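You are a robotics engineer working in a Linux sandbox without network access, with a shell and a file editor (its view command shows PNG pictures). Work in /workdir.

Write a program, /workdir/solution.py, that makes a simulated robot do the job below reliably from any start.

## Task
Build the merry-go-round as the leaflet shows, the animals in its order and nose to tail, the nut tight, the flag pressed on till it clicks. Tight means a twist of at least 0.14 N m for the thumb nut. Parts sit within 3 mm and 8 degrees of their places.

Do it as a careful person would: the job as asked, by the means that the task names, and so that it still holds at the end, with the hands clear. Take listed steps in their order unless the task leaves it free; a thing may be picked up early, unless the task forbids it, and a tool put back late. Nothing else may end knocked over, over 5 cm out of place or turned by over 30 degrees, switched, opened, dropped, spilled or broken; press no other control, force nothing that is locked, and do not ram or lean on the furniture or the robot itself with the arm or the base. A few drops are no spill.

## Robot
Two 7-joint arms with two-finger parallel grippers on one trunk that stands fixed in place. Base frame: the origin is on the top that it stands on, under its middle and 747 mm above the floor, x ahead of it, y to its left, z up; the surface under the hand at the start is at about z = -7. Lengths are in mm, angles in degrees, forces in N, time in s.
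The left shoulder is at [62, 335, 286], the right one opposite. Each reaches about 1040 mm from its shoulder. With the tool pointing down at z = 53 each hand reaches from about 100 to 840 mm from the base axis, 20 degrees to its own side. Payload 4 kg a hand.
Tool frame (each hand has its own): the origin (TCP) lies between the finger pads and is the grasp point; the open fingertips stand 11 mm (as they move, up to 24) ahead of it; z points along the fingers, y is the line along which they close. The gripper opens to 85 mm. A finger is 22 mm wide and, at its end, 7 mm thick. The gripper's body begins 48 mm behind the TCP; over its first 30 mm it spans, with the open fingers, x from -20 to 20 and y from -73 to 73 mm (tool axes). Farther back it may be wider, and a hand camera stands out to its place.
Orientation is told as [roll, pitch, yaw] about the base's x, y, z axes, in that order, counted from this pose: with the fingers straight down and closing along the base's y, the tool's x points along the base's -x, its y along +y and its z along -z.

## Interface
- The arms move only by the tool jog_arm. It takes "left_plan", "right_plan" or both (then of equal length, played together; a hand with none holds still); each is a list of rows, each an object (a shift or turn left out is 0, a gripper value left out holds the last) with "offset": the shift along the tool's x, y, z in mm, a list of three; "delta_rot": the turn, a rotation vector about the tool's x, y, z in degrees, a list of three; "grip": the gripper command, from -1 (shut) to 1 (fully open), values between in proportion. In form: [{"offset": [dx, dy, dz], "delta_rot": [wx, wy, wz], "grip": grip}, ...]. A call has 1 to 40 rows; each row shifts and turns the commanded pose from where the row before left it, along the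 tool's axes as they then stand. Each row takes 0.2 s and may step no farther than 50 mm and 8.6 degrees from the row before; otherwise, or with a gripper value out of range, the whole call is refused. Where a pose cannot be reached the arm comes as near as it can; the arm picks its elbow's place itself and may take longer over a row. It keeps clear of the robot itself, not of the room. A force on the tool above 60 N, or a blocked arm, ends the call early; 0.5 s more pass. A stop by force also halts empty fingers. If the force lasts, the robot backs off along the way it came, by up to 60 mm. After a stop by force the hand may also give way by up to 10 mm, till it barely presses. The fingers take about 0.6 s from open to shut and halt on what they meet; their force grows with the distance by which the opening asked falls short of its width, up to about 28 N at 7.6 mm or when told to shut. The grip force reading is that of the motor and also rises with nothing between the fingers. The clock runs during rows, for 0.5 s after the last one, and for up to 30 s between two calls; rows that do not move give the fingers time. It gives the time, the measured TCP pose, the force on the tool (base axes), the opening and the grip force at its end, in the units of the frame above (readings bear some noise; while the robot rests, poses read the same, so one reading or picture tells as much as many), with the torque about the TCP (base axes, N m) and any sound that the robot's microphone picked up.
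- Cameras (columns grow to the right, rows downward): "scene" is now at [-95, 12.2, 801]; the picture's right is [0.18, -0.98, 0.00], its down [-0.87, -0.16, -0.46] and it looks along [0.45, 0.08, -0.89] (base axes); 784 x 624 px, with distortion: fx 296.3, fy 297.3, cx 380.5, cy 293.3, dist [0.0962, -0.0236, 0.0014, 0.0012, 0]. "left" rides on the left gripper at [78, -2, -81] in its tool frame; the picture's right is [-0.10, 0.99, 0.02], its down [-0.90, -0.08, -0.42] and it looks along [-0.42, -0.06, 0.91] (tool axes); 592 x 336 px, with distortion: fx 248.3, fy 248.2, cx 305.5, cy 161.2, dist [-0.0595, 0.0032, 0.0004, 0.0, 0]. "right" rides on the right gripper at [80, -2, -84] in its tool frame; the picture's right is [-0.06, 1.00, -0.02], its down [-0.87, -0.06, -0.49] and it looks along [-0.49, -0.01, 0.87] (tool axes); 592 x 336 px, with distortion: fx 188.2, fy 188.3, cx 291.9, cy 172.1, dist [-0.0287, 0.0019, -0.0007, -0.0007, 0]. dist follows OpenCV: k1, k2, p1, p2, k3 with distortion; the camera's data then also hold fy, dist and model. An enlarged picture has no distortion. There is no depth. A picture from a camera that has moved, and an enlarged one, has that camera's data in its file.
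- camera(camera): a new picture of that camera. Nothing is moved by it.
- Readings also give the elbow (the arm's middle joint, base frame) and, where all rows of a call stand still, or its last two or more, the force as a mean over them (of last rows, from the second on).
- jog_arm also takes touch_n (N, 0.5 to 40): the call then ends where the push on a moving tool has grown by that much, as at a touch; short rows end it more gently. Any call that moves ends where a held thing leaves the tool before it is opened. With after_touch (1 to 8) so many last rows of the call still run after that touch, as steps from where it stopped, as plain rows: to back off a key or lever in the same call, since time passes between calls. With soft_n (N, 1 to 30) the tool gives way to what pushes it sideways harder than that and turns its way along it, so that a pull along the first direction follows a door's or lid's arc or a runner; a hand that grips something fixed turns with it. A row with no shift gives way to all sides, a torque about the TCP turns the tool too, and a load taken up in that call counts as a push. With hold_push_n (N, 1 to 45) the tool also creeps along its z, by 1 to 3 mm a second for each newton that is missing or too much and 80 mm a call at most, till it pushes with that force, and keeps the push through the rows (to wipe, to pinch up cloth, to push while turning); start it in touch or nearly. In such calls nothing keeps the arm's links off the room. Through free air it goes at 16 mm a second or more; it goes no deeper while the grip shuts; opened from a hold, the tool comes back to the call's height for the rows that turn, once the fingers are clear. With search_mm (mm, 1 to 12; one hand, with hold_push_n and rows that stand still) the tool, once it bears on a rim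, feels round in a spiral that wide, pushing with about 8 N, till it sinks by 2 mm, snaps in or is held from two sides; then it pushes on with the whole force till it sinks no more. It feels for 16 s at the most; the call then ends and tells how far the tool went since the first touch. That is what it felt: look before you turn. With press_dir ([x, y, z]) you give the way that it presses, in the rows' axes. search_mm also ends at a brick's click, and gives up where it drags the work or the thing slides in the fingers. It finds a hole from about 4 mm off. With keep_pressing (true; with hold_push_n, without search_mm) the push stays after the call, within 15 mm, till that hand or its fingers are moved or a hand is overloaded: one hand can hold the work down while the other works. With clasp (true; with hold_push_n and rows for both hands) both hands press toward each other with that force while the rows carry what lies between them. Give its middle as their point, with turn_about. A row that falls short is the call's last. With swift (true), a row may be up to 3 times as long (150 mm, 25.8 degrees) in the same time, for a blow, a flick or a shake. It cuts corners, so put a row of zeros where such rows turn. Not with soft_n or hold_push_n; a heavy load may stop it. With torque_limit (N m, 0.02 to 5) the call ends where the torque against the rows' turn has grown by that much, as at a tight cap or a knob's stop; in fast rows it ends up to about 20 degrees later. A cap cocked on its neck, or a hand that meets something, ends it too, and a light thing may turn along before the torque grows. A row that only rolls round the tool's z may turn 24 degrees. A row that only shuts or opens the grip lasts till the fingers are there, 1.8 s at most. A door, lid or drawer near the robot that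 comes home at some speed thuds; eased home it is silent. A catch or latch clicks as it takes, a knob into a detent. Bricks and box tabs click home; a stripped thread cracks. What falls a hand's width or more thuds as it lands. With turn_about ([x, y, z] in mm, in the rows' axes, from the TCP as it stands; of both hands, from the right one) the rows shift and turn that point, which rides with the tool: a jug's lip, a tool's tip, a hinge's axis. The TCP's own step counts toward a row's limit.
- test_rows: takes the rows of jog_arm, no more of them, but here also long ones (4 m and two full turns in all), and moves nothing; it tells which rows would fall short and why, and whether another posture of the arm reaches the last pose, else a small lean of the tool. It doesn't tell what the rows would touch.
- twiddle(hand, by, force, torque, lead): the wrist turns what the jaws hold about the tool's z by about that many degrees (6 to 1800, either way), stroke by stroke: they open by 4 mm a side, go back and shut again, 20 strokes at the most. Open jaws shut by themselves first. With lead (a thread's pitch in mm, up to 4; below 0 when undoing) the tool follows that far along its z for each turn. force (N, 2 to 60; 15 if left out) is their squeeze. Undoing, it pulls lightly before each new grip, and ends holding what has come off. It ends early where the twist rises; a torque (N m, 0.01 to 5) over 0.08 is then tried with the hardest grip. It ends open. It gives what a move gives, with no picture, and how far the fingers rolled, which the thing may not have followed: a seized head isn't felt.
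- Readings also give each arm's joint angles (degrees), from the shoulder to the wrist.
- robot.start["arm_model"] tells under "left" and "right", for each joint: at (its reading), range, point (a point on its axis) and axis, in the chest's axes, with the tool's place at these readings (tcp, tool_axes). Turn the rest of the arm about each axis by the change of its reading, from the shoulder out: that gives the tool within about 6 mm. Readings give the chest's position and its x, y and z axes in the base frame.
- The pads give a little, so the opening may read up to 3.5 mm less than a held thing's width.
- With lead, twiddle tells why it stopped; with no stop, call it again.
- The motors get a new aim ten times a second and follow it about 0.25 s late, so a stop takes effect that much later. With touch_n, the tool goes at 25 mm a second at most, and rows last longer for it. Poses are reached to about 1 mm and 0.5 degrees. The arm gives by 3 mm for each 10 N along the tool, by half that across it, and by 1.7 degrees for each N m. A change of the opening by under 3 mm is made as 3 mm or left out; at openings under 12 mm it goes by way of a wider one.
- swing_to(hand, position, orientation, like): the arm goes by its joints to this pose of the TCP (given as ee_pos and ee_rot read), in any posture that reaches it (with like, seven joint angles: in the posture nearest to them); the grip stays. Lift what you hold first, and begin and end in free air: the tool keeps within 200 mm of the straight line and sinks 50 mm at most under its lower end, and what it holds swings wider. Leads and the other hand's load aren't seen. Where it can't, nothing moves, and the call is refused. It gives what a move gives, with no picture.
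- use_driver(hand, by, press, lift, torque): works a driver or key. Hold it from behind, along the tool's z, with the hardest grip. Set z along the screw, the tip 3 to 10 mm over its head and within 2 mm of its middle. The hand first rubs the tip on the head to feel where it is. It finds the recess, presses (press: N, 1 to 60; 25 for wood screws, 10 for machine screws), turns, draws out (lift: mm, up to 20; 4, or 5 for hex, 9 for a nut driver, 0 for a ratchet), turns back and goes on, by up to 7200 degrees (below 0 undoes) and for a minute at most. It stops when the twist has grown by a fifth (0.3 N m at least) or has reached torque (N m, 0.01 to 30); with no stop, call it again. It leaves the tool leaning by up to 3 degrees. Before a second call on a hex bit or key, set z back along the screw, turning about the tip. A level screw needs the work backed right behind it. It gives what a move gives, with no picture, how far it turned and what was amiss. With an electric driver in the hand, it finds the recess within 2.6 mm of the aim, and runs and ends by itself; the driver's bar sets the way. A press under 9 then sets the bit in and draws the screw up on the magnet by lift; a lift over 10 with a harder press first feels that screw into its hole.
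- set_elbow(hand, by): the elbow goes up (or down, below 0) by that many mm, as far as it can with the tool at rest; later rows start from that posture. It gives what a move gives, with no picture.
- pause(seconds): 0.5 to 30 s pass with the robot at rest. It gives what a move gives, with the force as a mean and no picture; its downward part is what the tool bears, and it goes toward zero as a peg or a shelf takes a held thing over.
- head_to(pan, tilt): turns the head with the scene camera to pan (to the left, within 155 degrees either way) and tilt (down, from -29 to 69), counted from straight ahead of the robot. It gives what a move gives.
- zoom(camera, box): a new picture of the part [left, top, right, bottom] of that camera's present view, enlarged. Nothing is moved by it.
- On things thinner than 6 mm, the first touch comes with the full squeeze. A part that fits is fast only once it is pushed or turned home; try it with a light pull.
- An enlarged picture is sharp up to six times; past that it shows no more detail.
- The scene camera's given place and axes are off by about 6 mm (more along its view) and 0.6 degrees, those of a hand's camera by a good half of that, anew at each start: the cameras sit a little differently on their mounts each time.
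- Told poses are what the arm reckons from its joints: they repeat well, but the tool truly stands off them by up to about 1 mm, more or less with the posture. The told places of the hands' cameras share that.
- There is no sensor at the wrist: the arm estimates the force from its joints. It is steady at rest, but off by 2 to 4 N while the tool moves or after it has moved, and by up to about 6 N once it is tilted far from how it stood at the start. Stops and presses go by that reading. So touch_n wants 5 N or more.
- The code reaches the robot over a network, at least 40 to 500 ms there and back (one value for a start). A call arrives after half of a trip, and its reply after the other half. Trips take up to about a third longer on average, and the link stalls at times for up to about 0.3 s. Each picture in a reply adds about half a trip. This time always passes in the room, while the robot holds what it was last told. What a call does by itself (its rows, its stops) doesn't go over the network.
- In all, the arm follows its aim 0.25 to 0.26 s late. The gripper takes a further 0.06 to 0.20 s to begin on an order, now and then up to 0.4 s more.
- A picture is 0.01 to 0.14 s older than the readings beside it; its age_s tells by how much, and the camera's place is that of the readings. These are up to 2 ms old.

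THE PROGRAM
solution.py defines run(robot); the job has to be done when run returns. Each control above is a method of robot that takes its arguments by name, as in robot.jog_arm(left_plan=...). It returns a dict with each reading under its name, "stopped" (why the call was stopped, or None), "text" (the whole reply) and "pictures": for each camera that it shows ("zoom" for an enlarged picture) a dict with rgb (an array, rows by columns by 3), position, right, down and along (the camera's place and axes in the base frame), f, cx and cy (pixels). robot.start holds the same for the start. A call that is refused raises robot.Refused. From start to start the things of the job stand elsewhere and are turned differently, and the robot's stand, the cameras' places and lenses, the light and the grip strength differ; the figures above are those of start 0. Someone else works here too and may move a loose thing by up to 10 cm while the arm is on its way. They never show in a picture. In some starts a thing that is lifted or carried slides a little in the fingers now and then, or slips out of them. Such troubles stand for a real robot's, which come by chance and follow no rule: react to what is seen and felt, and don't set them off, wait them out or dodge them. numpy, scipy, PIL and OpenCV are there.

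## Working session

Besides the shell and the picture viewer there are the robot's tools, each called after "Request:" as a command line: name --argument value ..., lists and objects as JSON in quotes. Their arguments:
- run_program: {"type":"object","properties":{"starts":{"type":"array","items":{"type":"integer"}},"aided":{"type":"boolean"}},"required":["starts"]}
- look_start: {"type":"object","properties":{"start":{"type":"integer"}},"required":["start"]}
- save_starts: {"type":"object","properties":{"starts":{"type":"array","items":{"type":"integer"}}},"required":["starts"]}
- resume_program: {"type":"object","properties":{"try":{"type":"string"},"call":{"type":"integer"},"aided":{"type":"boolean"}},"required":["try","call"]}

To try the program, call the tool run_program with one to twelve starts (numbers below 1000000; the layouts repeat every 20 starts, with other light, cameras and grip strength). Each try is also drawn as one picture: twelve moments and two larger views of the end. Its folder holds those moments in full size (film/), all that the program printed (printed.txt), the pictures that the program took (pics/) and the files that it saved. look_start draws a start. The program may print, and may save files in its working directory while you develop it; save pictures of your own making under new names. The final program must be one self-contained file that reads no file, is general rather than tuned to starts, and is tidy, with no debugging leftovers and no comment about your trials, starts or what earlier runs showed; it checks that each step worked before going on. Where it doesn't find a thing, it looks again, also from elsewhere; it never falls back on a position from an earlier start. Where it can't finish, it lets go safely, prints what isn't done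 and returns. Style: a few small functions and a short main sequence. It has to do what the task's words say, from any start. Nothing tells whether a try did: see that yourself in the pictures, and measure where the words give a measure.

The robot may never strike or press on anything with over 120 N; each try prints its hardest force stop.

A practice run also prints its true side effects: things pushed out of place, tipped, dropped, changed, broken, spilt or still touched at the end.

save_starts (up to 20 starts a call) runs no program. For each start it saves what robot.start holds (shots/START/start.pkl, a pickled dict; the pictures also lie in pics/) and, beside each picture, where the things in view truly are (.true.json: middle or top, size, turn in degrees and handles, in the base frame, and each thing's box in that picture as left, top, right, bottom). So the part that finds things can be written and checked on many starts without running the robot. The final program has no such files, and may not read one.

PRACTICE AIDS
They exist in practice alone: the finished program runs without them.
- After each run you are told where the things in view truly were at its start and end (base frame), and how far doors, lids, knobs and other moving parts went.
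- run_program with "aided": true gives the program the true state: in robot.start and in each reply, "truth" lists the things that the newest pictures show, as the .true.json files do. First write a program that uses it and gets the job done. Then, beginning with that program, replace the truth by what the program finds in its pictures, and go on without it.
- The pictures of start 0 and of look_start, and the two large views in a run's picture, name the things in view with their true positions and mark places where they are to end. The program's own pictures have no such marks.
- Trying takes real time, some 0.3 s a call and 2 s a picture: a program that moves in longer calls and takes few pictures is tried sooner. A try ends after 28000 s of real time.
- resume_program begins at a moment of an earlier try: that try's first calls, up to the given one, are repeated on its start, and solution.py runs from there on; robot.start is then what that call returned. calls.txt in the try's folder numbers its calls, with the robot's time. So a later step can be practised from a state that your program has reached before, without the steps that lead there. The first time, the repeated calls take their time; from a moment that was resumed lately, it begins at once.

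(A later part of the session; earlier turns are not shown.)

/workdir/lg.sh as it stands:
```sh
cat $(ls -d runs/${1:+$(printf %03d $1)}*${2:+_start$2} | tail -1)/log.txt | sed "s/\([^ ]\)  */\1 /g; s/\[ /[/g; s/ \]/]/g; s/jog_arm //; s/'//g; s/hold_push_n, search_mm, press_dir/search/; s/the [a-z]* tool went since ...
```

Request:
run_program --starts '[6,7,8,9,12,14,17,18,19,20,21,23]' --aided true

```text
start 6: the program ran to its end; ended at 1229 s after 561 calls; force stops 0; side effects: none; picture: runs/038_start6/film.png
truly, at the start (base frame, mm): merry-go-round base middle [195.0, 124.0, 68.0], turned -95.0 degrees; round deck middle [195.0, 480.0, 12.0], turned 85.0 degrees; cone roof middle [219.0, 315.0, 14.0], turned 155.0 degrees; wooden horse middle [323.0, -145.0, 25.0], turned -176.0 degrees; wooden elephant middle [330.0, -212.0, 23.0], turned 4.0 degrees; wooden parrot middle [314.0, -12.0, 24.0], turned 4.0 degrees; wooden fish middle [319.0, -78.0, 24.0], turned 7.0 degrees; brass collar middle [169.0, -299.0, -4.0], turned -74.0 degrees; wooden column middle [243.0, -102.0, 25.0], turned 91.0 degrees; thumb nut middle [312.0, 59.0, -3.0], turned 11.0 degrees; wooden flag middle [152.0, -192.0, 3.0], turned 104.0 degrees; leaflet middle [492.0, 124.0, 124.0], turned -81.0 degrees; printed napkin middle [529.0, -267.0, 24.0], its own corners [[565.0, -242.0, -1.0], [549.0, -340.0, 5.0], [447.0, -223.0, 35.0], [519.0, -184.0, -9.0]], 18% lying open; plywood rack middle [283.0, -114.0, -2.0], turned -86.0 degrees; plywood board middle [242.0, 411.0, -5.0], turned -83.0 degrees
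truly, at the end (base frame, mm): merry-go-round base middle [102.0, 141.0, 68.0], turned -100.0 degrees; round deck middle [102.0, 141.0, 33.0], turned 176.0 degrees; cone roof middle [219.0, 315.0, 14.0], turned 155.0 degrees; wooden horse middle [54.0, 144.0, 50.0], turned -94.0 degrees; wooden elephant middle [332.0, -210.0, 24.0], turned 2.0 degrees; wooden parrot middle [314.0, -12.0, 24.0], turned 4.0 degrees; wooden fish middle [319.0, -78.0, 24.0], turned 7.0 degrees; wooden column middle [244.0, -102.0, 25.0], turned 91.0 degrees; thumb nut middle [312.0, 59.0, -3.0], turned 11.0 degrees; wooden flag middle [152.0, -192.0, 3.0], turned 104.0 degrees; plywood board middle [242.0, 411.0, -5.0], turned -83.0 degrees; plywood rack middle [283.0, -114.0, -2.0], turned -86.0 degrees; yellow t-shirt middle [497.0, 542.0, 24.0], its own corners (two of the hem, then the upper outer ends) [[576.0, 554.0, -3.0], [505.0, 542.0, -3.0], [441.0, 636.0, -4.0], [560.0, 471.0, -4.0]], the middle of its top edge [410.0, 561.0, 0.0], 21% lying open; plastic tub middle [503.0, 554.0, 38.0], turned -85.0 degrees; printed napkin middle [529.0, -267.0, 24.0], its own corners [[565.0, -242.0, -1.0], [549.0, -340.0, 5.0], [447.0, -223.0, 35.0], [519.0, -184.0, -9.0]], 18% lying open
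Trying again: the left hand fell short of its aim.
Trying again: the right hand has no clear way.
Trying again: the elephant cannot be taken as it lies.
Trying again: the elephant cannot be taken as it lies.
Trying again: the elephant cannot be taken as it lies.
Trying again: the elephant cannot be taken as it lies.
Trying again: the elephant cannot be taken as it lies.
Trying again: the elephant cannot be taken as it lies.
Trying again: the elephant cannot be taken as it lies.
Not done: mount elephant, mount parrot, mount fish, mount column, mount horse, mount elephant, mount parrot, mount fish, mount roof, mount nut, tighten nut, mount flag, press flag

start 7: the program ran to its end; ended at 2198 s after 975 calls; force stops 0; side effects: none; picture: runs/038_start7/film.png
truly, at the start (base frame, mm): merry-go-round base middle [270.0, -86.0, 75.0], turned -106.0 degrees; round deck middle [301.0, 130.0, 20.0], turned 2.0 degrees; cone roof middle [283.0, 360.0, 22.0], turned -35.0 degrees; wooden horse middle [359.0, -295.0, 33.0], turned 174.0 degrees; wooden elephant middle [364.0, -228.0, 30.0], turned 174.0 degrees; wooden parrot middle [347.0, -429.0, 31.0], turned 174.0 degrees; wooden fish middle [353.0, -362.0, 31.0], turned 174.0 degrees; brass collar middle [368.0, -120.0, 3.0], turned -15.0 degrees; wooden column middle [299.0, -280.0, 33.0], turned 125.0 degrees; thumb nut middle [401.0, -525.0, 4.0], turned -57.0 degrees; wooden flag middle [220.0, -416.0, 4.0], turned -45.0 degrees; leaflet middle [563.0, -80.0, 131.0], turned -95.0 degrees; printed napkin middle [549.0, -488.0, 31.0], its own corners [[588.0, -468.0, 5.0], [557.0, -562.0, 12.0], [474.0, -431.0, 42.0], [552.0, -403.0, -2.0]], 18% lying open; plywood rack middle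 [318.0, -325.0, 5.0], turned -96.0 degrees; plywood board middle [348.0, 229.0, 2.0], turned -100.0 degrees
truly, at the end (base frame, mm): merry-go-round base middle [270.0, -86.0, 75.0], turned -106.0 degrees; round deck middle [270.0, -87.0, 40.0], turned 66.0 degrees; cone roof middle [271.0, -87.0, 111.0], turned -27.0 degrees; wooden horse middle [226.0, -68.0, 57.0], turned -113.0 degrees; wooden elephant middle [254.0, -132.0, 55.0], turned -24.0 degrees; wooden parrot middle [314.0, -107.0, 56.0], turned 66.0 degrees; wooden fish middle [290.0, -43.0, 56.0], turned 156.0 degrees; brass collar middle [271.0, -86.0, 22.0], turned -50.0 degrees; wooden column middle [271.0, -86.0, 75.0], turned 116.0 degrees; thumb nut middle [270.0, -86.0, 134.0], turned -154.0 degrees; wooden flag middle [265.0, -89.0, 165.0], turned -156.0 degrees; plywood board middle [348.0, 229.0, 2.0], turned -100.0 degrees; plywood rack middle [317.0, -326.0, 5.0], turned -96.0 degrees; printed napkin middle [549.0, -488.0, 31.0], its own corners [[588.0, -468.0, 5.0], [557.0, -562.0, 12.0], [474.0, -431.0, 42.0], [552.0, -403.0, -2.0]], 18% lying open; yellow t-shirt middle [613.0, 318.0, 34.0], its own corners (two of the hem, then the upper outer ends) [[693.0, 315.0, 4.0], [620.0, 314.0, 4.0], [574.0, 420.0, 3.0], [661.0, 236.0, 3.0]], the middle of its top edge [532.0, 349.0, 7.0], 20% lying open; plastic tub middle [617.0, 327.0, 45.0], turned -95.0 degrees
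Trying again: the roof slipped out of the fingers.
All done.

start 8: the program ran to its end; ended at 2108 s after 958 calls; force stops 0; side effects: none; picture: runs/038_start8/film.png
truly, at the start (base frame, mm): merry-go-round base middle [267.0, -17.0, 82.0], turned -83.0 degrees; round deck middle [311.0, 179.0, 21.0], turned 75.0 degrees; cone roof middle [298.0, 363.0, 23.0], turned -161.0 degrees; wooden horse middle [404.0, -201.0, 36.0], turned -168.0 degrees; wooden elephant middle [436.0, -343.0, 32.0], turned 12.0 degrees; wooden parrot middle [388.0, -130.0, 34.0], turned 12.0 degrees; wooden fish middle [419.0, -272.0, 34.0], turned -168.0 degrees; brass collar middle [393.0, -446.0, 3.0], turned 106.0 degrees; wooden column middle [314.0, -210.0, 36.0], turned 160.0 degrees; thumb nut middle [310.0, -431.0, 5.0], turned 108.0 degrees; wooden flag middle [221.0, -190.0, 5.0], turned -133.0 degrees; leaflet middle [546.0, 35.0, 131.0], turned -83.0 degrees; printed napkin middle [621.0, -376.0, 31.0], its own corners [[655.0, -348.0, 6.0], [645.0, -447.0, 12.0], [536.0, -336.0, 43.0], [606.0, -293.0, -2.0]], 18% lying open; plywood rack middle [371.0, -245.0, 5.0], turned -78.0 degrees
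truly, at the end (base frame, mm): merry-go-round base middle [267.0, -17.0, 82.0], turned -83.0 degrees; round deck middle [267.0, -17.0, 44.0], turned 102.0 degrees; cone roof middle [267.0, -17.0, 121.0], turned -161.0 degrees; wooden horse middle [256.0, 33.0, 63.0], turned -168.0 degrees; wooden elephant middle [216.0, -30.0, 59.0], turned -78.0 degrees; wooden parrot middle [276.0, -68.0, 61.0], turned 12.0 degrees; wooden fish middle [318.0, -8.0, 61.0], turned 102.0 degrees; brass collar middle [268.0, -17.0, 24.0], turned -87.0 degrees; thumb nut middle [267.0, -17.0, 145.0], turned 49.0 degrees; wooden flag middle [261.0, -19.0, 178.0], turned -164.0 degrees; plywood rack middle [370.0, -245.0, 6.0], turned -78.0 degrees; plywood board middle [291.0, 267.0, 2.0], turned -80.0 degrees; yellow t-shirt middle [514.0, 426.0, 34.0], its own corners (two of the hem, then the upper outer ends) [[593.0, 439.0, 4.0], [522.0, 423.0, 4.0], [454.0, 517.0, 4.0], [578.0, 356.0, 4.0]], the middle of its top edge [428.0, 438.0, 7.0], 20% lying open; plastic tub middle [516.0, 435.0, 46.0], turned -83.0 degrees; leaflet middle [546.0, 35.0, 131.0], turned -83.0 degrees; printed napkin middle [621.0, -376.0, 31.0], its own corners [[655.0, -348.0, 6.0], [645.0, -447.0, 12.0], [536.0, -336.0, 43.0], [606.0, -293.0, -2.0]], 18% lying open
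All done.

start 9: the program ran to its end; ended at 914 s after 454 calls; force stops 0; side effects: none; picture: runs/038_start9/film.png
truly, at the start (base frame, mm): merry-go-round base middle [258.0, 95.0, 75.0], turned -97.0 degrees; round deck middle [227.0, 518.0, 15.0], turned 46.0 degrees; cone roof middle [317.0, 320.0, 17.0], turned -144.0 degrees; wooden horse middle [375.0, -137.0, 29.0], turned 171.0 degrees; wooden elephant middle [385.0, -66.0, 26.0], turned 171.0 degrees; wooden parrot middle [363.0, -208.0, 28.0], turned -9.0 degrees; wooden fish middle [354.0, -280.0, 28.0], turned 171.0 degrees; brass collar middle [341.0, -43.0, 12.0], turned 57.0 degrees; wooden column middle [289.0, -102.0, 29.0], turned -59.0 degrees; thumb nut middle [224.0, -317.0, -1.0], turned -175.0 degrees; wooden flag middle [203.0, -238.0, -1.0], turned 103.0 degrees; leaflet middle [539.0, 74.0, 125.0], turned -89.0 degrees; plywood rack middle [329.0, -166.0, 0.0], turned -99.0 degrees; printed napkin middle [578.0, -311.0, 25.0], its own corners [[614.0, -287.0, 0.0], [596.0, -384.0, 6.0], [496.0, -265.0, 37.0], [569.0, -228.0, -7.0]], 18% lying open; plywood board middle [296.0, 375.0, -4.0], turned -87.0 degrees; yellow t-shirt middle [534.0, 495.0, 28.0], its own corners (two of the hem, then the upper outer ends) [[613.0, 503.0, -2.0], [541.0, 492.0, -2.0], [481.0, 592.0, -3.0], [592.0, 421.0, -3.0]], the middle of its top edge [449.0, 515.0, 1.0], 20% lying open
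truly, at the end (base frame, mm): merry-go-round base middle [258.0, 95.0, 75.0], turned -97.0 degrees; round deck middle [258.0, 95.0, 38.0], turned 57.0 degrees; cone roof middle [317.0, 320.0, 17.0], turned -144.0 degrees; wooden horse middle [286.0, 138.0, 56.0], turned 146.0 degrees; wooden elephant middle [213.0, 121.0, 53.0], turned -123.0 degrees; wooden parrot middle [363.0, -208.0, 28.0], turned -9.0 degrees; wooden fish middle [354.0, -280.0, 28.0], turned 171.0 degrees; brass collar middle [258.0, 96.0, 18.0], turned 55.0 degrees; wooden column middle [289.0, -102.0, 29.0], turned -59.0 degrees; thumb nut middle [224.0, -317.0, -1.0], turned -175.0 degrees; wooden flag middle [203.0, -238.0, -1.0], turned 103.0 degrees; plywood rack middle [329.0, -166.0, 0.0], turned -99.0 degrees; printed napkin middle [578.0, -311.0, 25.0], its own corners [[614.0, -287.0, 0.0], [596.0, -384.0, 6.0], [496.0, -265.0, 37.0], [569.0, -228.0, -7.0]], 18% lying open; plywood board middle [295.0, 375.0, -4.0], turned -87.0 degrees; yellow t-shirt middle [534.0, 495.0, 28.0], its own corners (two of the hem, then the upper outer ends) [[613.0, 503.0, -2.0], [541.0, 492.0, -2.0], [481.0, 592.0, -3.0], [592.0, 421.0, -3.0]], the middle of its top edge [449.0, 515.0, 1.0], 20% lying open; plastic tub middle [537.0, 505.0, 35.0], turned -88.0 degrees
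Trying again: the right hand was stopped on its way.
Trying again: the right hand was stopped on its way.
Trying again: the right hand was stopped on its way.
Trying again: the right hand was stopped on its way.
Trying again: the right hand was stopped on its way.
Trying again: the right hand was stopped on its way.
Trying again: the right hand was stopped on its way.
Trying again: the right hand was stopped on its way.
Not done: mount parrot, mount fish, mount column, mount horse, mount elephant, mount parrot, mount fish, mount roof, mount nut, tighten nut, mount flag, press flag
Stopped: the right hand was stopped on its way.

start 12: the program ran to its end; ended at 2020 s after 939 calls; force stops 0; side effects: none; picture: runs/038_start12/film.png
truly, at the start (base frame, mm): merry-go-round base middle [280.0, 71.0, 81.0], turned -86.0 degrees; round deck middle [349.0, 458.0, 17.0], turned 91.0 degrees; cone roof middle [341.0, 264.0, 20.0], turned 111.0 degrees; wooden horse middle [392.0, -224.0, 33.0], turned -175.0 degrees; wooden elephant middle [387.0, -74.0, 30.0], turned -179.0 degrees; wooden parrot middle [396.0, -299.0, 32.0], turned 175.0 degrees; wooden fish middle [392.0, -149.0, 32.0], turned -179.0 degrees; brass collar middle [419.0, -119.0, 15.0], turned 6.0 degrees; wooden column middle [304.0, -134.0, 33.0], turned -131.0 degrees; thumb nut middle [366.0, -358.0, 2.0], turned -174.0 degrees; wooden flag middle [431.0, -67.0, 9.0], turned -99.0 degrees; leaflet middle [574.0, 78.0, 127.0], turned -89.0 degrees; printed napkin middle [606.0, -329.0, 27.0], its own corners [[643.0, -305.0, 2.0], [623.0, -402.0, 8.0], [525.0, -281.0, 39.0], [599.0, -245.0, -5.0]], 18% lying open; plywood board middle [361.0, 357.0, -1.0], turned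 -86.0 degrees; plywood rack middle [350.0, -187.0, 2.0], turned -89.0 degrees; yellow t-shirt middle [578.0, 478.0, 31.0], its own corners (two of the hem, then the upper outer ends) [[657.0, 485.0, 0.0], [585.0, 475.0, 0.0], [527.0, 576.0, 0.0], [634.0, 403.0, 0.0]], the middle of its top edge [494.0, 500.0, 4.0], 20% lying open
truly, at the end (base frame, mm): merry-go-round base middle [280.0, 71.0, 81.0], turned -87.0 degrees; round deck middle [280.0, 71.0, 42.0], turned 68.0 degrees; cone roof middle [280.0, 71.0, 121.0], turned 84.0 degrees; wooden horse middle [260.0, 21.0, 61.0], turned -21.0 degrees; wooden elephant middle [330.0, 54.0, 58.0], turned 69.0 degrees; wooden parrot middle [301.0, 120.0, 60.0], turned 158.0 degrees; wooden fish middle [230.0, 92.0, 60.0], turned -112.0 degrees; brass collar middle [280.0, 71.0, 22.0], turned -63.0 degrees; wooden column middle [280.0, 72.0, 80.0], turned -139.0 degrees; thumb nut middle [280.0, 71.0, 146.0], turned 155.0 degrees; wooden flag middle [274.0, 69.0, 181.0], turned -164.0 degrees; plywood board middle [361.0, 357.0, -1.0], turned -86.0 degrees; plywood rack middle [349.0, -188.0, 2.0], turned -89.0 degrees; yellow t-shirt middle [578.0, 478.0, 31.0], its own corners (two of the hem, then the upper outer ends) [[657.0, 485.0, 0.0], [585.0, 475.0, 0.0], [527.0, 576.0, 0.0], [634.0, 403.0, 0.0]], the middle of its top edge [494.0, 500.0, 4.0], 20% lying open; plastic tub middle [581.0, 488.0, 41.0], turned -89.0 degrees; printed napkin middle [606.0, -329.0, 27.0], its own corners [[643.0, -305.0, 2.0], [623.0, -402.0, 8.0], [525.0, -281.0, 39.0], [599.0, -245.0, -5.0]], 18% lying open
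Trying again: the right hand was stopped on its way.
All done.

start 14: the program ran to its end; ended at 1988 s after 852 calls; force stops 0; side effects: none; picture: runs/038_start14/film.png
truly, at the start (base frame, mm): merry-go-round base middle [244.0, 65.0, 67.0], turned -58.0 degrees; round deck middle [225.0, 473.0, 12.0], turned -134.0 degrees; cone roof middle [256.0, 244.0, 14.0], turned -146.0 degrees; wooden horse middle [323.0, -223.0, 24.0], turned -178.0 degrees; wooden elephant middle [327.0, -289.0, 22.0], turned 2.0 degrees; wooden parrot middle [318.0, -90.0, 23.0], turned 2.0 degrees; wooden fish middle [321.0, -157.0, 23.0], turned 4.0 degrees; wooden column middle [232.0, -136.0, 24.0], turned -117.0 degrees; wooden flag middle [416.0, -222.0, 1.0], turned -163.0 degrees; leaflet middle [506.0, 65.0, 123.0], turned -78.0 degrees; printed napkin middle [552.0, -340.0, 23.0], its own corners [[588.0, -315.0, -2.0], [572.0, -412.0, 4.0], [470.0, -295.0, 35.0], [543.0, -256.0, -9.0]], 18% lying open; plywood board middle [253.0, 335.0, -6.0], turned -85.0 degrees; plywood rack middle [284.0, -191.0, -3.0], turned -88.0 degrees
truly, at the end (base frame, mm): merry-go-round base middle [244.0, 65.0, 67.0], turned -58.0 degrees; round deck middle [244.0, 65.0, 32.0], turned 171.0 degrees; cone roof middle [244.0, 65.0, 102.0], turned -145.0 degrees; wooden horse middle [291.0, 58.0, 49.0], turned 82.0 degrees; wooden elephant middle [248.0, 112.0, 46.0], turned 172.0 degrees; wooden parrot middle [197.0, 73.0, 48.0], turned -99.0 degrees; wooden fish middle [236.0, 18.0, 48.0], turned -8.0 degrees; thumb nut middle [244.0, 65.0, 125.0], turned 37.0 degrees; wooden flag middle [242.0, 59.0, 155.0], turned -115.0 degrees; plywood rack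 middle [284.0, -191.0, -3.0], turned -88.0 degrees; plywood board middle [253.0, 336.0, -6.0], turned -85.0 degrees; yellow t-shirt middle [498.0, 466.0, 26.0], its own corners (two of the hem, then the upper outer ends) [[577.0, 475.0, -4.0], [505.0, 463.0, -5.0], [444.0, 562.0, -5.0], [557.0, 393.0, -5.0]], the middle of its top edge [413.0, 485.0, -1.0], 20% lying open; plastic tub middle [501.0, 476.0, 33.0], turned -87.0 degrees; printed napkin middle [552.0, -340.0, 23.0], its own corners [[588.0, -315.0, -2.0], [572.0, -412.0, 4.0], [470.0, -295.0, 35.0], [543.0, -256.0, -9.0]], 18% lying open; leaflet middle [506.0, 65.0, 123.0], turned -78.0 degrees
Trying again: the collar slipped out of the fingers.
All done.

start 17: the program ran to its end; ended at 1748 s after 816 calls; force stops 0; side effects: none; picture: runs/038_start17/film.png
truly, at the start (base frame, mm): merry-go-round base middle [259.0, 101.0, 86.0], turned -84.0 degrees; round deck middle [274.0, 265.0, 22.0], turned 180.0 degrees; cone roof middle [252.0, 580.0, 22.0], turned -180.0 degrees; wooden horse middle [377.0, -119.0, 38.0], turned -175.0 degrees; wooden elephant middle [368.0, -43.0, 35.0], turned -173.0 degrees; wooden parrot middle [384.0, -194.0, 37.0], turned 5.0 degrees; wooden fish middle [393.0, -270.0, 36.0], turned -175.0 degrees; brass collar middle [191.0, -349.0, 4.0], turned 81.0 degrees; wooden column middle [310.0, -115.0, 38.0], turned 125.0 degrees; thumb nut middle [191.0, -69.0, 6.0], turned 163.0 degrees; wooden flag middle [325.0, -5.0, 14.0], turned 34.0 degrees; leaflet middle [552.0, 102.0, 132.0], turned -88.0 degrees; plywood board middle [302.0, 395.0, 3.0], turned -85.0 degrees; yellow t-shirt middle [520.0, 527.0, 35.0], its own corners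 (two of the hem, then the upper outer ends) [[599.0, 538.0, 4.0], [528.0, 524.0, 4.0], [463.0, 620.0, 4.0], [582.0, 455.0, 4.0]], the middle of its top edge [435.0, 542.0, 8.0], 20% lying open; plastic tub middle [523.0, 536.0, 42.0], turned -85.0 degrees; plywood rack middle [338.0, -160.0, 7.0], turned -85.0 degrees
truly, at the end (base frame, mm): merry-go-round base middle [259.0, 101.0, 86.0], turned -84.0 degrees; round deck middle [259.0, 100.0, 47.0], turned -31.0 degrees; cone roof middle [260.0, 100.0, 127.0], turned -153.0 degrees; wooden horse middle [212.0, 127.0, 66.0], turned -121.0 degrees; wooden elephant middle [234.0, 52.0, 63.0], turned -30.0 degrees; wooden parrot middle [305.0, 71.0, 65.0], turned 59.0 degrees; wooden column middle [260.0, 100.0, 86.0], turned 119.0 degrees; thumb nut middle [259.0, 101.0, 152.0], turned 113.0 degrees; wooden flag middle [256.0, 95.0, 187.0], turned -121.0 degrees; plywood rack middle [338.0, -160.0, 7.0], turned -85.0 degrees; plywood board middle [302.0, 394.0, 3.0], turned -85.0 degrees; yellow t-shirt middle [520.0, 527.0, 35.0], its own corners (two of the hem, then the upper outer ends) [[599.0, 538.0, 4.0], [528.0, 524.0, 4.0], [463.0, 620.0, 4.0], [582.0, 455.0, 4.0]], the middle of its top edge [435.0, 542.0, 8.0], 20% lying open; plastic tub middle [523.0, 536.0, 42.0], turned -85.0 degrees; printed napkin middle [602.0, -277.0, 32.0], its own corners [[637.0, -251.0, 6.0], [624.0, -349.0, 13.0], [518.0, -235.0, 43.0], [590.0, -194.0, -1.0]], 18% lying open; leaflet middle [552.0, 102.0, 132.0], turned -88.0 degrees
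Trying again: the collar is no longer where it was.
All done.

start 18: the program ran to its end; ended at 523 s after 278 calls; force stops 0; side effects: none; picture: runs/038_start18/film.png
truly, at the start (base frame, mm): merry-go-round base middle [270.0, 47.0, 69.0], turned -91.0 degrees; round deck middle [382.0, 241.0, 13.0], turned -92.0 degrees; cone roof middle [350.0, 405.0, 15.0], turned -13.0 degrees; wooden horse middle [338.0, -231.0, 26.0], turned 3.0 degrees; wooden elephant middle [323.0, -96.0, 23.0], turned -175.0 degrees; wooden parrot middle [344.0, -299.0, 25.0], turned -175.0 degrees; wooden fish middle [331.0, -164.0, 25.0], turned -175.0 degrees; brass collar middle [232.0, -176.0, 10.0], turned -71.0 degrees; wooden column middle [264.0, -165.0, 26.0], turned -76.0 degrees; thumb nut middle [121.0, -139.0, -3.0], turned 12.0 degrees; wooden flag middle [396.0, -391.0, -2.0], turned 44.0 degrees; printed napkin middle [540.0, -394.0, 24.0], its own corners [[579.0, -375.0, -1.0], [546.0, -468.0, 5.0], [466.0, -335.0, 36.0], [545.0, -309.0, -9.0]], 18% lying open; leaflet middle [572.0, 10.0, 124.0], turned -98.0 degrees; plywood rack middle [296.0, -201.0, -2.0], turned -85.0 degrees; plywood board middle [374.0, 324.0, -5.0], turned -88.0 degrees; yellow t-shirt middle [625.0, 410.0, 27.0], its own corners (two of the hem, then the upper outer ends) [[704.0, 405.0, -3.0], [632.0, 405.0, -3.0], [588.0, 513.0, -3.0], [670.0, 327.0, -3.0]], the middle of its top edge [544.0, 443.0, 0.0], 20% lying open
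truly, at the end (base frame, mm): merry-go-round base middle [270.0, 47.0, 69.0], turned -91.0 degrees; round deck middle [382.0, 241.0, 13.0], turned -92.0 degrees; cone roof middle [350.0, 405.0, 15.0], turned -13.0 degrees; wooden horse middle [338.0, -231.0, 26.0], turned 3.0 degrees; wooden elephant middle [323.0, -96.0, 23.0], turned -175.0 degrees; wooden parrot middle [344.0, -299.0, 25.0], turned -175.0 degrees; wooden fish middle [331.0, -164.0, 25.0], turned -175.0 degrees; brass collar middle [232.0, -176.0, 10.0], turned -71.0 degrees; wooden column middle [264.0, -165.0, 26.0], turned -76.0 degrees; thumb nut middle [121.0, -139.0, -3.0], turned 12.0 degrees; wooden flag middle [396.0, -391.0, -2.0], turned 44.0 degrees; plywood board middle [374.0, 324.0, -5.0], turned -88.0 degrees; plywood rack middle [296.0, -201.0, -2.0], turned -85.0 degrees; printed napkin middle [540.0, -394.0, 24.0], its own corners [[579.0, -375.0, -1.0], [546.0, -468.0, 5.0], [466.0, -335.0, 36.0], [545.0, -309.0, -9.0]], 18% lying open; yellow t-shirt middle [625.0, 410.0, 27.0], its own corners (two of the hem, then the upper outer ends) [[704.0, 405.0, -3.0], [632.0, 405.0, -3.0], [588.0, 513.0, -3.0], [670.0, 327.0, -3.0]], the middle of its top edge [544.0, 443.0, 0.0], 20% lying open; plastic tub middle [629.0, 419.0, 40.0], turned -97.0 degrees
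Trying again: the collar is no longer where it was.
Trying again: the collar is no longer where it was.
Trying again: the collar is no longer where it was.
Trying again: the collar is no longer where it was.
Trying again: the collar is no longer where it was.
Trying again: the collar is no longer where it was.
Trying again: the collar is no longer where it was.
Trying again: the collar is no longer where it was.
Not done: mount collar, mount deck, mount horse, mount elephant, mount parrot, mount fish, mount column, mount horse, mount elephant, mount parrot, mount fish, mount roof, mount nut, tighten nut, mount flag, press flag

start 19: the program ran to its end; ended at 1913 s after 829 calls; force stops 0; side effects: none; picture: runs/038_start19/film.png
truly, at the start (base frame, mm): merry-go-round base middle [258.0, -72.0, 72.0], turned -89.0 degrees; round deck middle [325.0, 136.0, 18.0], turned 116.0 degrees; cone roof middle [342.0, 349.0, 20.0], turned 179.0 degrees; wooden horse middle [320.0, -473.0, 30.0], turned -5.0 degrees; wooden elephant middle [344.0, -279.0, 28.0], turned 172.0 degrees; wooden parrot middle [338.0, -344.0, 29.0], turned 172.0 degrees; wooden fish middle [329.0, -409.0, 29.0], turned 172.0 degrees; brass collar middle [267.0, -200.0, 2.0], turned 5.0 degrees; wooden column middle [276.0, -319.0, 30.0], turned -8.0 degrees; thumb nut middle [334.0, -231.0, 3.0], turned -23.0 degrees; wooden flag middle [177.0, -212.0, 3.0], turned -151.0 degrees; leaflet middle [536.0, -113.0, 129.0], turned -95.0 degrees; printed napkin middle [524.0, -525.0, 30.0], its own corners [[563.0, -505.0, 4.0], [531.0, -599.0, 10.0], [450.0, -467.0, 41.0], [528.0, -440.0, -3.0]], 18% lying open; plywood rack middle [296.0, -371.0, 3.0], turned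 -98.0 degrees; plywood board middle [367.0, 195.0, 1.0], turned -97.0 degrees; yellow t-shirt middle [600.0, 280.0, 33.0], its own corners (two of the hem, then the upper outer ends) [[680.0, 276.0, 2.0], [607.0, 275.0, 2.0], [562.0, 383.0, 2.0], [647.0, 198.0, 2.0]], the middle of its top edge [519.0, 312.0, 6.0], 20% lying open
truly, at the end (base frame, mm): merry-go-round base middle [258.0, -72.0, 72.0], turned -89.0 degrees; round deck middle [258.0, -73.0, 38.0], turned 6.0 degrees; cone roof middle [259.0, -72.0, 107.0], turned -175.0 degrees; wooden horse middle [212.0, -78.0, 55.0], turned -84.0 degrees; wooden elephant middle [265.0, -119.0, 52.0], turned 6.0 degrees; wooden parrot middle [305.0, -70.0, 54.0], turned 95.0 degrees; wooden fish middle [254.0, -26.0, 53.0], turned -174.0 degrees; thumb nut middle [258.0, -72.0, 129.0], turned 34.0 degrees; wooden flag middle [262.0, -77.0, 159.0], turned -47.0 degrees; plywood board middle [367.0, 195.0, 1.0], turned -97.0 degrees; plywood rack middle [296.0, -371.0, 3.0], turned -98.0 degrees; printed napkin middle [524.0, -525.0, 30.0], its own corners [[563.0, -505.0, 4.0], [531.0, -599.0, 10.0], [450.0, -467.0, 41.0], [528.0, -440.0, -3.0]], 18% lying open; yellow t-shirt middle [600.0, 280.0, 33.0], its own corners (two of the hem, then the upper outer ends) [[680.0, 276.0, 2.0], [607.0, 275.0, 2.0], [562.0, 383.0, 2.0], [647.0, 198.0, 2.0]], the middle of its top edge [519.0, 312.0, 6.0], 20% lying open; plastic tub middle [604.0, 289.0, 44.0], turned -96.0 degrees; leaflet middle [536.0, -113.0, 129.0], turned -95.0 degrees
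Trying again: the deck slipped out of the fingers.
All done.

start 20: the program ran to its end; ended at 1787 s after 856 calls; force stops 0; side effects: none; picture: runs/038_start20/film.png
truly, at the start (base frame, mm): merry-go-round base middle [280.0, 15.0, 70.0], turned -97.0 degrees; round deck middle [336.0, 220.0, 14.0], turned -119.0 degrees; cone roof middle [217.0, 384.0, 14.0], turned 86.0 degrees; wooden horse middle [354.0, -213.0, 27.0], turned -166.0 degrees; wooden elephant middle [388.0, -343.0, 24.0], turned 14.0 degrees; wooden parrot middle [337.0, -148.0, 26.0], turned 14.0 degrees; wooden fish middle [370.0, -278.0, 26.0], turned -166.0 degrees; brass collar middle [233.0, -339.0, -3.0], turned 114.0 degrees; wooden column middle [274.0, -202.0, 27.0], turned 136.0 degrees; thumb nut middle [384.0, -117.0, -1.0], turned 167.0 degrees; wooden flag middle [459.0, -226.0, -1.0], turned 67.0 degrees; leaflet middle [581.0, -15.0, 125.0], turned -91.0 degrees; printed napkin middle [594.0, -407.0, 25.0], its own corners [[632.0, -385.0, 0.0], [607.0, -481.0, 6.0], [516.0, -355.0, 37.0], [592.0, -323.0, -7.0]], 18% lying open; plywood board middle [334.0, 300.0, -4.0], turned -84.0 degrees; plywood rack middle [325.0, -255.0, -1.0], turned -76.0 degrees; yellow t-shirt middle [609.0, 401.0, 28.0], its own corners (two of the hem, then the upper outer ends) [[688.0, 403.0, -2.0], [616.0, 397.0, -2.0], [563.0, 501.0, -2.0], [661.0, 322.0, -2.0]], the middle of its top edge [526.0, 426.0, 2.0], 20% lying open
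truly, at the end (base frame, mm): merry-go-round base middle [280.0, 14.0, 70.0], turned -97.0 degrees; round deck middle [279.0, 15.0, 35.0], turned -6.0 degrees; cone roof middle [280.0, 15.0, 106.0], turned 117.0 degrees; wooden horse middle [284.0, 62.0, 52.0], turned 174.0 degrees; wooden elephant middle [231.0, 17.0, 49.0], turned -96.0 degrees; wooden parrot middle [273.0, -33.0, 51.0], turned -6.0 degrees; wooden fish middle [327.0, 9.0, 51.0], turned 84.0 degrees; wooden column middle [280.0, 15.0, 69.0], turned 117.0 degrees; thumb nut middle [280.0, 14.0, 128.0], turned -18.0 degrees; wooden flag middle [274.0, 12.0, 159.0], turned -162.0 degrees; plywood board middle [334.0, 300.0, -4.0], turned -84.0 degrees; plywood rack middle [325.0, -255.0, -1.0], turned -77.0 degrees; yellow t-shirt middle [609.0, 401.0, 28.0], its own corners (two of the hem, then the upper outer ends) [[688.0, 403.0, -2.0], [616.0, 397.0, -2.0], [563.0, 501.0, -2.0], [661.0, 322.0, -2.0]], the middle of its top edge [526.0, 426.0, 2.0], 20% lying open; printed napkin middle [594.0, -407.0, 25.0], its own corners [[632.0, -385.0, 0.0], [607.0, -481.0, 6.0], [516.0, -355.0, 37.0], [592.0, -323.0, -7.0]], 18% lying open; plastic tub middle [612.0, 410.0, 38.0], turned -92.0 degrees; leaflet middle [581.0, -15.0, 125.0], turned -91.0 degrees
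All done.

start 21: the program ran to its end; ended at 2557 s after 1050 calls; force stops 0; side effects: none; picture: runs/038_start21/film.png
truly, at the start (base frame, mm): merry-go-round base middle [249.0, 9.0, 72.0], turned -79.0 degrees; round deck middle [253.0, 415.0, 17.0], turned 91.0 degrees; cone roof middle [294.0, 241.0, 19.0], turned -74.0 degrees; wooden horse middle [405.0, -361.0, 30.0], turned 12.0 degrees; wooden elephant middle [359.0, -167.0, 27.0], turned -168.0 degrees; wooden parrot middle [374.0, -232.0, 29.0], turned 17.0 degrees; wooden fish middle [390.0, -296.0, 29.0], turned 12.0 degrees; brass collar middle [399.0, -52.0, 1.0], turned -87.0 degrees; wooden column middle [281.0, -262.0, 30.0], turned 58.0 degrees; thumb nut middle [371.0, 1.0, 2.0], turned 116.0 degrees; wooden flag middle [208.0, -221.0, 8.0], turned 57.0 degrees; leaflet middle [549.0, 18.0, 129.0], turned -85.0 degrees; printed napkin middle [612.0, -362.0, 29.0], its own corners [[646.0, -334.0, 4.0], [636.0, -433.0, 10.0], [526.0, -323.0, 40.0], [597.0, -279.0, -4.0]], 18% lying open; plywood rack middle [345.0, -272.0, 3.0], turned -78.0 degrees
truly, at the end (base frame, mm): merry-go-round base middle [249.0, 9.0, 72.0], turned -79.0 degrees; round deck middle [249.0, 10.0, 38.0], turned 71.0 degrees; cone roof middle [248.0, 9.0, 108.0], turned -69.0 degrees; wooden horse middle [294.0, -6.0, 55.0], turned 71.0 degrees; wooden elephant middle [262.0, 55.0, 52.0], turned 161.0 degrees; wooden parrot middle [204.0, 26.0, 54.0], turned -110.0 degrees; wooden fish middle [233.0, -35.0, 53.0], turned -18.0 degrees; brass collar middle [249.0, 10.0, 20.0], turned -96.0 degrees; thumb nut middle [249.0, 9.0, 130.0], turned 99.0 degrees; wooden flag middle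 [251.0, 4.0, 161.0], turned -63.0 degrees; plywood rack middle [346.0, -272.0, 3.0], turned -77.0 degrees; plywood board middle [288.0, 307.0, 0.0], turned -81.0 degrees; yellow t-shirt middle [503.0, 439.0, 32.0], its own corners (two of the hem, then the upper outer ends) [[581.0, 453.0, 1.0], [510.0, 436.0, 1.0], [442.0, 531.0, 1.0], [567.0, 369.0, 1.0]], the middle of its top edge [417.0, 451.0, 5.0], 20% lying open; plastic tub middle [505.0, 449.0, 40.0], turned -83.0 degrees; printed napkin middle [612.0, -362.0, 29.0], its own corners [[646.0, -334.0, 4.0], [636.0, -433.0, 10.0], [526.0, -323.0, 40.0], [597.0, -279.0, -4.0]], 18% lying open; leaflet middle [549.0, 18.0, 129.0], turned -85.0 degrees
Trying again: the fingers missed the collar.
All done.

start 23: the program ran to its end; ended at 1121 s after 521 calls; force stops 0; side effects: none; picture: runs/038_start23/film.png
truly, at the start (base frame, mm): merry-go-round base middle [239.0, 60.0, 66.0], turned -92.0 degrees; round deck middle [305.0, 442.0, 13.0], turned 15.0 degrees; cone roof middle [300.0, 289.0, 15.0], turned 61.0 degrees; wooden horse middle [322.0, -193.0, 25.0], turned 172.0 degrees; wooden elephant middle [329.0, -129.0, 22.0], turned 172.0 degrees; wooden parrot middle [314.0, -257.0, 24.0], turned 170.0 degrees; wooden fish middle [305.0, -321.0, 24.0], turned 172.0 degrees; wooden column middle [247.0, -197.0, 25.0], turned -86.0 degrees; thumb nut middle [370.0, -256.0, -2.0], turned -9.0 degrees; wooden flag middle [254.0, -373.0, -2.0], turned -26.0 degrees; leaflet middle [525.0, 41.0, 125.0], turned -97.0 degrees; printed napkin middle [519.0, -368.0, 25.0], its own corners [[557.0, -347.0, -1.0], [529.0, -442.0, 6.0], [442.0, -313.0, 36.0], [519.0, -283.0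, -8.0]], 18% lying open; plywood rack middle [281.0, -220.0, -2.0], turned -98.0 degrees; plywood board middle [312.0, 374.0, -4.0], turned -80.0 degrees
truly, at the end (base frame, mm): merry-go-round base middle [239.0, 60.0, 66.0], turned -92.0 degrees; round deck middle [239.0, 60.0, 33.0], turned 47.0 degrees; cone roof middle [300.0, 289.0, 15.0], turned 61.0 degrees; wooden horse middle [322.0, -193.0, 25.0], turned 172.0 degrees; wooden elephant middle [329.0, -129.0, 22.0], turned 172.0 degrees; wooden parrot middle [314.0, -258.0, 24.0], turned 170.0 degrees; wooden fish middle [305.0, -322.0, 24.0], turned 172.0 degrees; wooden column middle [247.0, -197.0, 25.0], turned -86.0 degrees; thumb nut middle [370.0, -256.0, -2.0], turned -9.0 degrees; wooden flag middle [254.0, -373.0, -2.0], turned -26.0 degrees; plywood rack middle [281.0, -220.0, -2.0], turned -98.0 degrees; plywood board middle [312.0, 374.0, -4.0], turned -80.0 degrees; printed napkin middle [519.0, -368.0, 25.0], its own corners [[557.0, -347.0, -1.0], [529.0, -442.0, 6.0], [442.0, -313.0, 36.0], [519.0, -283.0, -8.0]], 18% lying open; leaflet middle [525.0, 41.0, 125.0], turned -97.0 degrees; yellow t-shirt middle [562.0, 439.0, 28.0], its own corners (two of the hem, then the upper outer ends) [[642.0, 438.0, -3.0], [569.0, 435.0, -3.0], [520.0, 541.0, -3.0], [612.0, 359.0, -3.0]], the middle of its top edge [480.0, 468.0, 1.0], 20% lying open; plastic tub middle [566.0, 448.0, 37.0], turned -94.0 degrees
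Trying again: the right hand fell short of its aim.
Trying again: the right hand fell short of its aim.
Trying again: the right hand was stopped on its way.
Trying again: the right hand fell short of its aim.
Trying again: the right hand was stopped on its way.
Trying again: the right hand fell short of its aim.
Trying again: the right hand was stopped on its way.
Trying again: the right hand fell short of its aim.
Not done: mount horse, mount elephant, mount parrot, mount fish, mount column, mount horse, mount elephant, mount parrot, mount fish, mount roof, mount nut, tighten nut, mount flag, press flag
Stopped: the right hand was stopped on its way.
```

```bash
cd /workdir; for s in 9 23 12; do echo "== $s"; X="spot \|swing_to" bash lg.sh 38 $s | grep -B7 -A5 -m1 "TROUBLE" | cut -c1-250; done
```

```text
== 9
693 glance deck True p94 0.85 d[-1 -1.6 0] y-17.7
693 is_seated elephant True [0.8 0.1 0.3 0 0 0.5]
701 #369 set_elbow [by] [382.6 -145 149.7] F [-0.3 -0.1 0.2] w 24.8 
703 #371 set_elbow [by] [379.7 -162 149.1] F [0.5 0.5 1.1] w 24.8 
703 look parrot (-99, 15) p95 0.89 [363.5 -210 27.5] y-9 t1.0 err[0.5 -2 -0.5] y-9 t0
710 #374 set_elbow [by] [372.8 -211.1 143] F [-0.1 0.9 -0.2] w 24.8 
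714 #375 [] [378.2 -243 148.4] F [-0.2 1.4 -1.6] w 24.8 the right upper arm leant on something, up to 51 N hardest press of base, trunk or arm so far: 46 N stops so far: 1 : the arm was blocked (upper arm on something outside)
714 travel TROUBLE the right hand was stopped on its way
714 look TROUBLE the right hand was stopped on its way
714 locate TROUBLE the right hand was stopped on its way
714 is_seated TROUBLE the right hand was stopped on its way
714 PRINT Trying again: the right hand was stopped on its way.
718 #378 [] [382.7 -245.4 183.8] F [-1.8 -0.6 -0.4] w 32.8 the right upper arm leant on something, up to 60 N hardest press of base, trunk or arm so far: 57 N stops so far: 2 : the arm was blocked (upper arm on something outside)
== 23
556 look deck (-160, 15) p85 0.83 [239 60.8 31.8] y168 t0.2 err[0 0.8 -1.2] y-12 t0
556 locate deck p85 0.86 [239.5 61.1 32.6] y168 t0.0 err[0.5 1.1 -0.4] y-12 t0
564 #283 set_elbow [by] [339.1 26.8 146.9] F [-0.1 -0.5 -1.2] w 22.8 
567 #285 set_elbow [by] [359.5 -32.8 125.3] F [-0.3 0.1 -2] w 22.8 
570 #287 set_elbow [by] [365.3 -66.3 113.9] F [1.9 -1.6 -1.2] w 22.8 
572 #289 set_elbow [by] [364.1 -66.6 114] F [1.8 -1.7 -1.6] w 22.8 
574 #291 set_elbow [by] [363.3 -67.9 113.9] F [1.2 -1.2 -1.9] w 22.8 
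577 travel TROUBLE the right hand fell short of its aim
577 pick TROUBLE the right hand fell short of its aim
577 PRINT Trying again: the right hand fell short of its aim.
585 #300 set_elbow [by] [335.8 -138.6 143] F [0.6 -0.2 -0.5] w 30.8 
588 #302 set_elbow [by] [334.8 -142 143.2] F [1.2 -0.6 -1.4] w 30.8 
588 look horse (-100, 15) p86 0.82 [322.8 -192.3 25.7] y172 t0.7 err[0.8 0.7 0.7] y172 t0
== 12
1827 is_seated flag False [174.6 -135 -151.6 -3.8 -73.2 -5.2]
1847 #838 set_elbow [by] [446.1 -70.4 69.2] F [-2.9 -1.3 0.8] w 33.2 
1850 #840 set_elbow [by] [447.3 -62.7 61.7] F [-0.7 -0.1 -0.9] w 33.2 
1850 glance flag True p200 0.77 d[0.2 0 0] y-99.2
1855 #845 [touch_n] [446.6 -62.5 24.9] F [-2.4 -1.2 1.7] w 33.2 
1856 pick flag (-6, -3) w18.8 [14.4 -6.7 16.5]
1863 #848 [] [274 -133.2 175.5] F [-1.8 -1.1 1.7] w 18.8 the right upper arm leant on something, up to 70 N hardest press of base, trunk or arm so far: 69 N stops so far: 1 : the arm was blocked (upper arm on something outside)
1863 travel TROUBLE the right hand was stopped on its way
1863 place TROUBLE the right hand was stopped on its way
1863 PRINT Trying again: the right hand was stopped on its way.
1873 #853 [touch_n] [447 -62.4 25.9] F [-2.4 0.4 1.2] w 19.2 hardest press of base, trunk or arm so far: 69 N stops so far: 1 : TOUCH
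1873 lower flag True (-6, -3) short -0.6
1886 look flag (0, 0) p205 0.80 [431.8 -66.7 7.7] y-99 t75.5 err[0.8 0.3 -1.3] y-99 t74
```

```bash
cd /workdir && echo == 6; bash lg.sh 38 6 | grep -B5 -A1 -m4 "travel TROUBLE\|stroke TROUBLE\|place TROUBLE" | cut -c1-230; echo == 18;  bash lg.sh 38 18 | grep -B5 -m2 "pick TROUBLE" | cut -c1-200; echo == 21; bash lg.sh 38 21 | grep -B5 -m1 "pick TROUBLE" | cut -c1-200
```

```text
== 6
435 glance base True p73 0.86 d[0.7 0.2 0] y-0.9
435 is_seated collar True [-0.4 -0.4 -0 0 0 0]
451 locate deck p75 0.91 [195.4 480.3 12.1] y-5 t0.0 err[0.4 0.3 0.1] y85 t0
451 is_seated deck False [92.5 339.2 -21.3 0 0 -4.9]
460 locate roof p77 0.95 [220 315.1 14.5] y1 t0.0 err[1 0.1 0.5] y155 t0
477 travel TROUBLE the left hand fell short of its aim
477 pick TROUBLE the left hand fell short of its aim
--
860 #478 [touch_n] [109 92.5 83.1] F [-1.3 -1.4 1.8] w 9.6 : TOUCH
860 lower elephant False (-4, -18) short 9.2
864 glance deck True p118 0.80 d[0.1 1.1 0] y176.2
871 check_hold p119 own0.79 both0.31>0.45/2 fix0.86[0.1 -1.9 -0.2] d[-8 -0.2 1.1 -0.9 22.5 0.6] [100.5 94.2 76.1] y-3 t22.6 err[-2.5 0.2 4.1] y-3 t22
871 glance deck True p122 0.90 d[-0.1 -0.4 0] y176.1
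888 travel TROUBLE the right hand has no clear way
888 place TROUBLE the right hand has no clear way
888 PRINT Trying again: the right hand has no clear way.
== 18
182 calibrate left s=0.972 table -9.5 [270.5 45.8 68.7] y-0 t0.0 err[0.5 -1.2 -0.3] y-91 t0
266 locate collar p52 0.92 [233.4 -176 9.1] y-91 t0.0 err[1.4 -0 -0.9] y-71 t0
266 is_seated collar False [-37.1 -221.8 -5.7 0 0 0]
280 locate column p55 0.78 [263.7 -166.5 26.1] y132 t0.0 err[-0.3 -1.5 0.1] y-76 t0
291 glance collar False p56 0.00 d[0 0 0] y-90.8
291 pick TROUBLE the collar is no longer where it was
291 PRINT Trying again: the collar is no longer where it was.
302 locate collar p58 0.71 [233.2 -177 8.9] y175 t0.0 err[1.2 -1 -1.1] y-71 t0
302 is_seated collar False [-37.3 -222.8 -5.8 0 0 0]
312 locate column p60 0.73 [265.3 -165.8 26.3] y64 t0.0 err[1.3 -0.8 0.3] y-76 t0
325 glance collar False p61 0.00 d[0 0 0] y174.5
325 pick TROUBLE the collar is no longer where it was
== 21
207 calibrate left s=0.947 table -3.1 [249 9.3 73.1] y1 t0.0 err[0 0.3 1.1] y-79 t0
301 locate collar p53 0.95 [399.2 -54 1.6] y54 t0.0 err[0.2 -2 0.6] y-87 t0
301 is_seated collar False [150.2 -63.3 -18.9 0 0 0]
324 glance collar True p54 0.95 d[0.8 -1.9 -0] y54.3
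332 #158 [touch_n] [401.4 -63.9 24.3] F [-0.9 0.3 -0.2] w 38.3 
333 pick TROUBLE the fingers missed the collar
```

```bash
cd /workdir && ls runs/038_start9 runs/038_start9/film; sed -n '372,377p' runs/038_start9/calls.txt | cut -c1-400; ls runs/038_start9/pics | tail -5; cat runs/038_start9/pics/$(ls runs/038_start9/pics | grep json | tail -1) | head -c 600
```

```text
runs/038_start9:
calls.txt
film
film.png
log.pkl
log.txt
pics
printed.txt
solution.py

runs/038_start9/film:
00_0s.png
01_45s.png
02_69s.png
03_108s.png
04_138s.png
05_196s.png
06_252s.png
07_369s.png
08_468s.png
09_651s.png
10_788s.png
11_914s.png
372 703.4 s zoom
373 707.9 s jog_arm
374 710.1 s set_elbow
375 714.0 s jog_arm
376 715.1 s jog_arm
377 716.4 s jog_arm
479_zoom.png
492_zoom.json
492_zoom.png
499_zoom.json
499_zoom.png
{"position": [428.2, -343.1, 208.5], "right": [-0.8713, -0.4883, -0.0483], "down": [-0.4081, 0.6665, 0.6239], "along": [-0.2725, 0.5634, -0.78], "f": 801.5, "cx": 295.4, "cy": 169.0, "age_s": 0.02}
```

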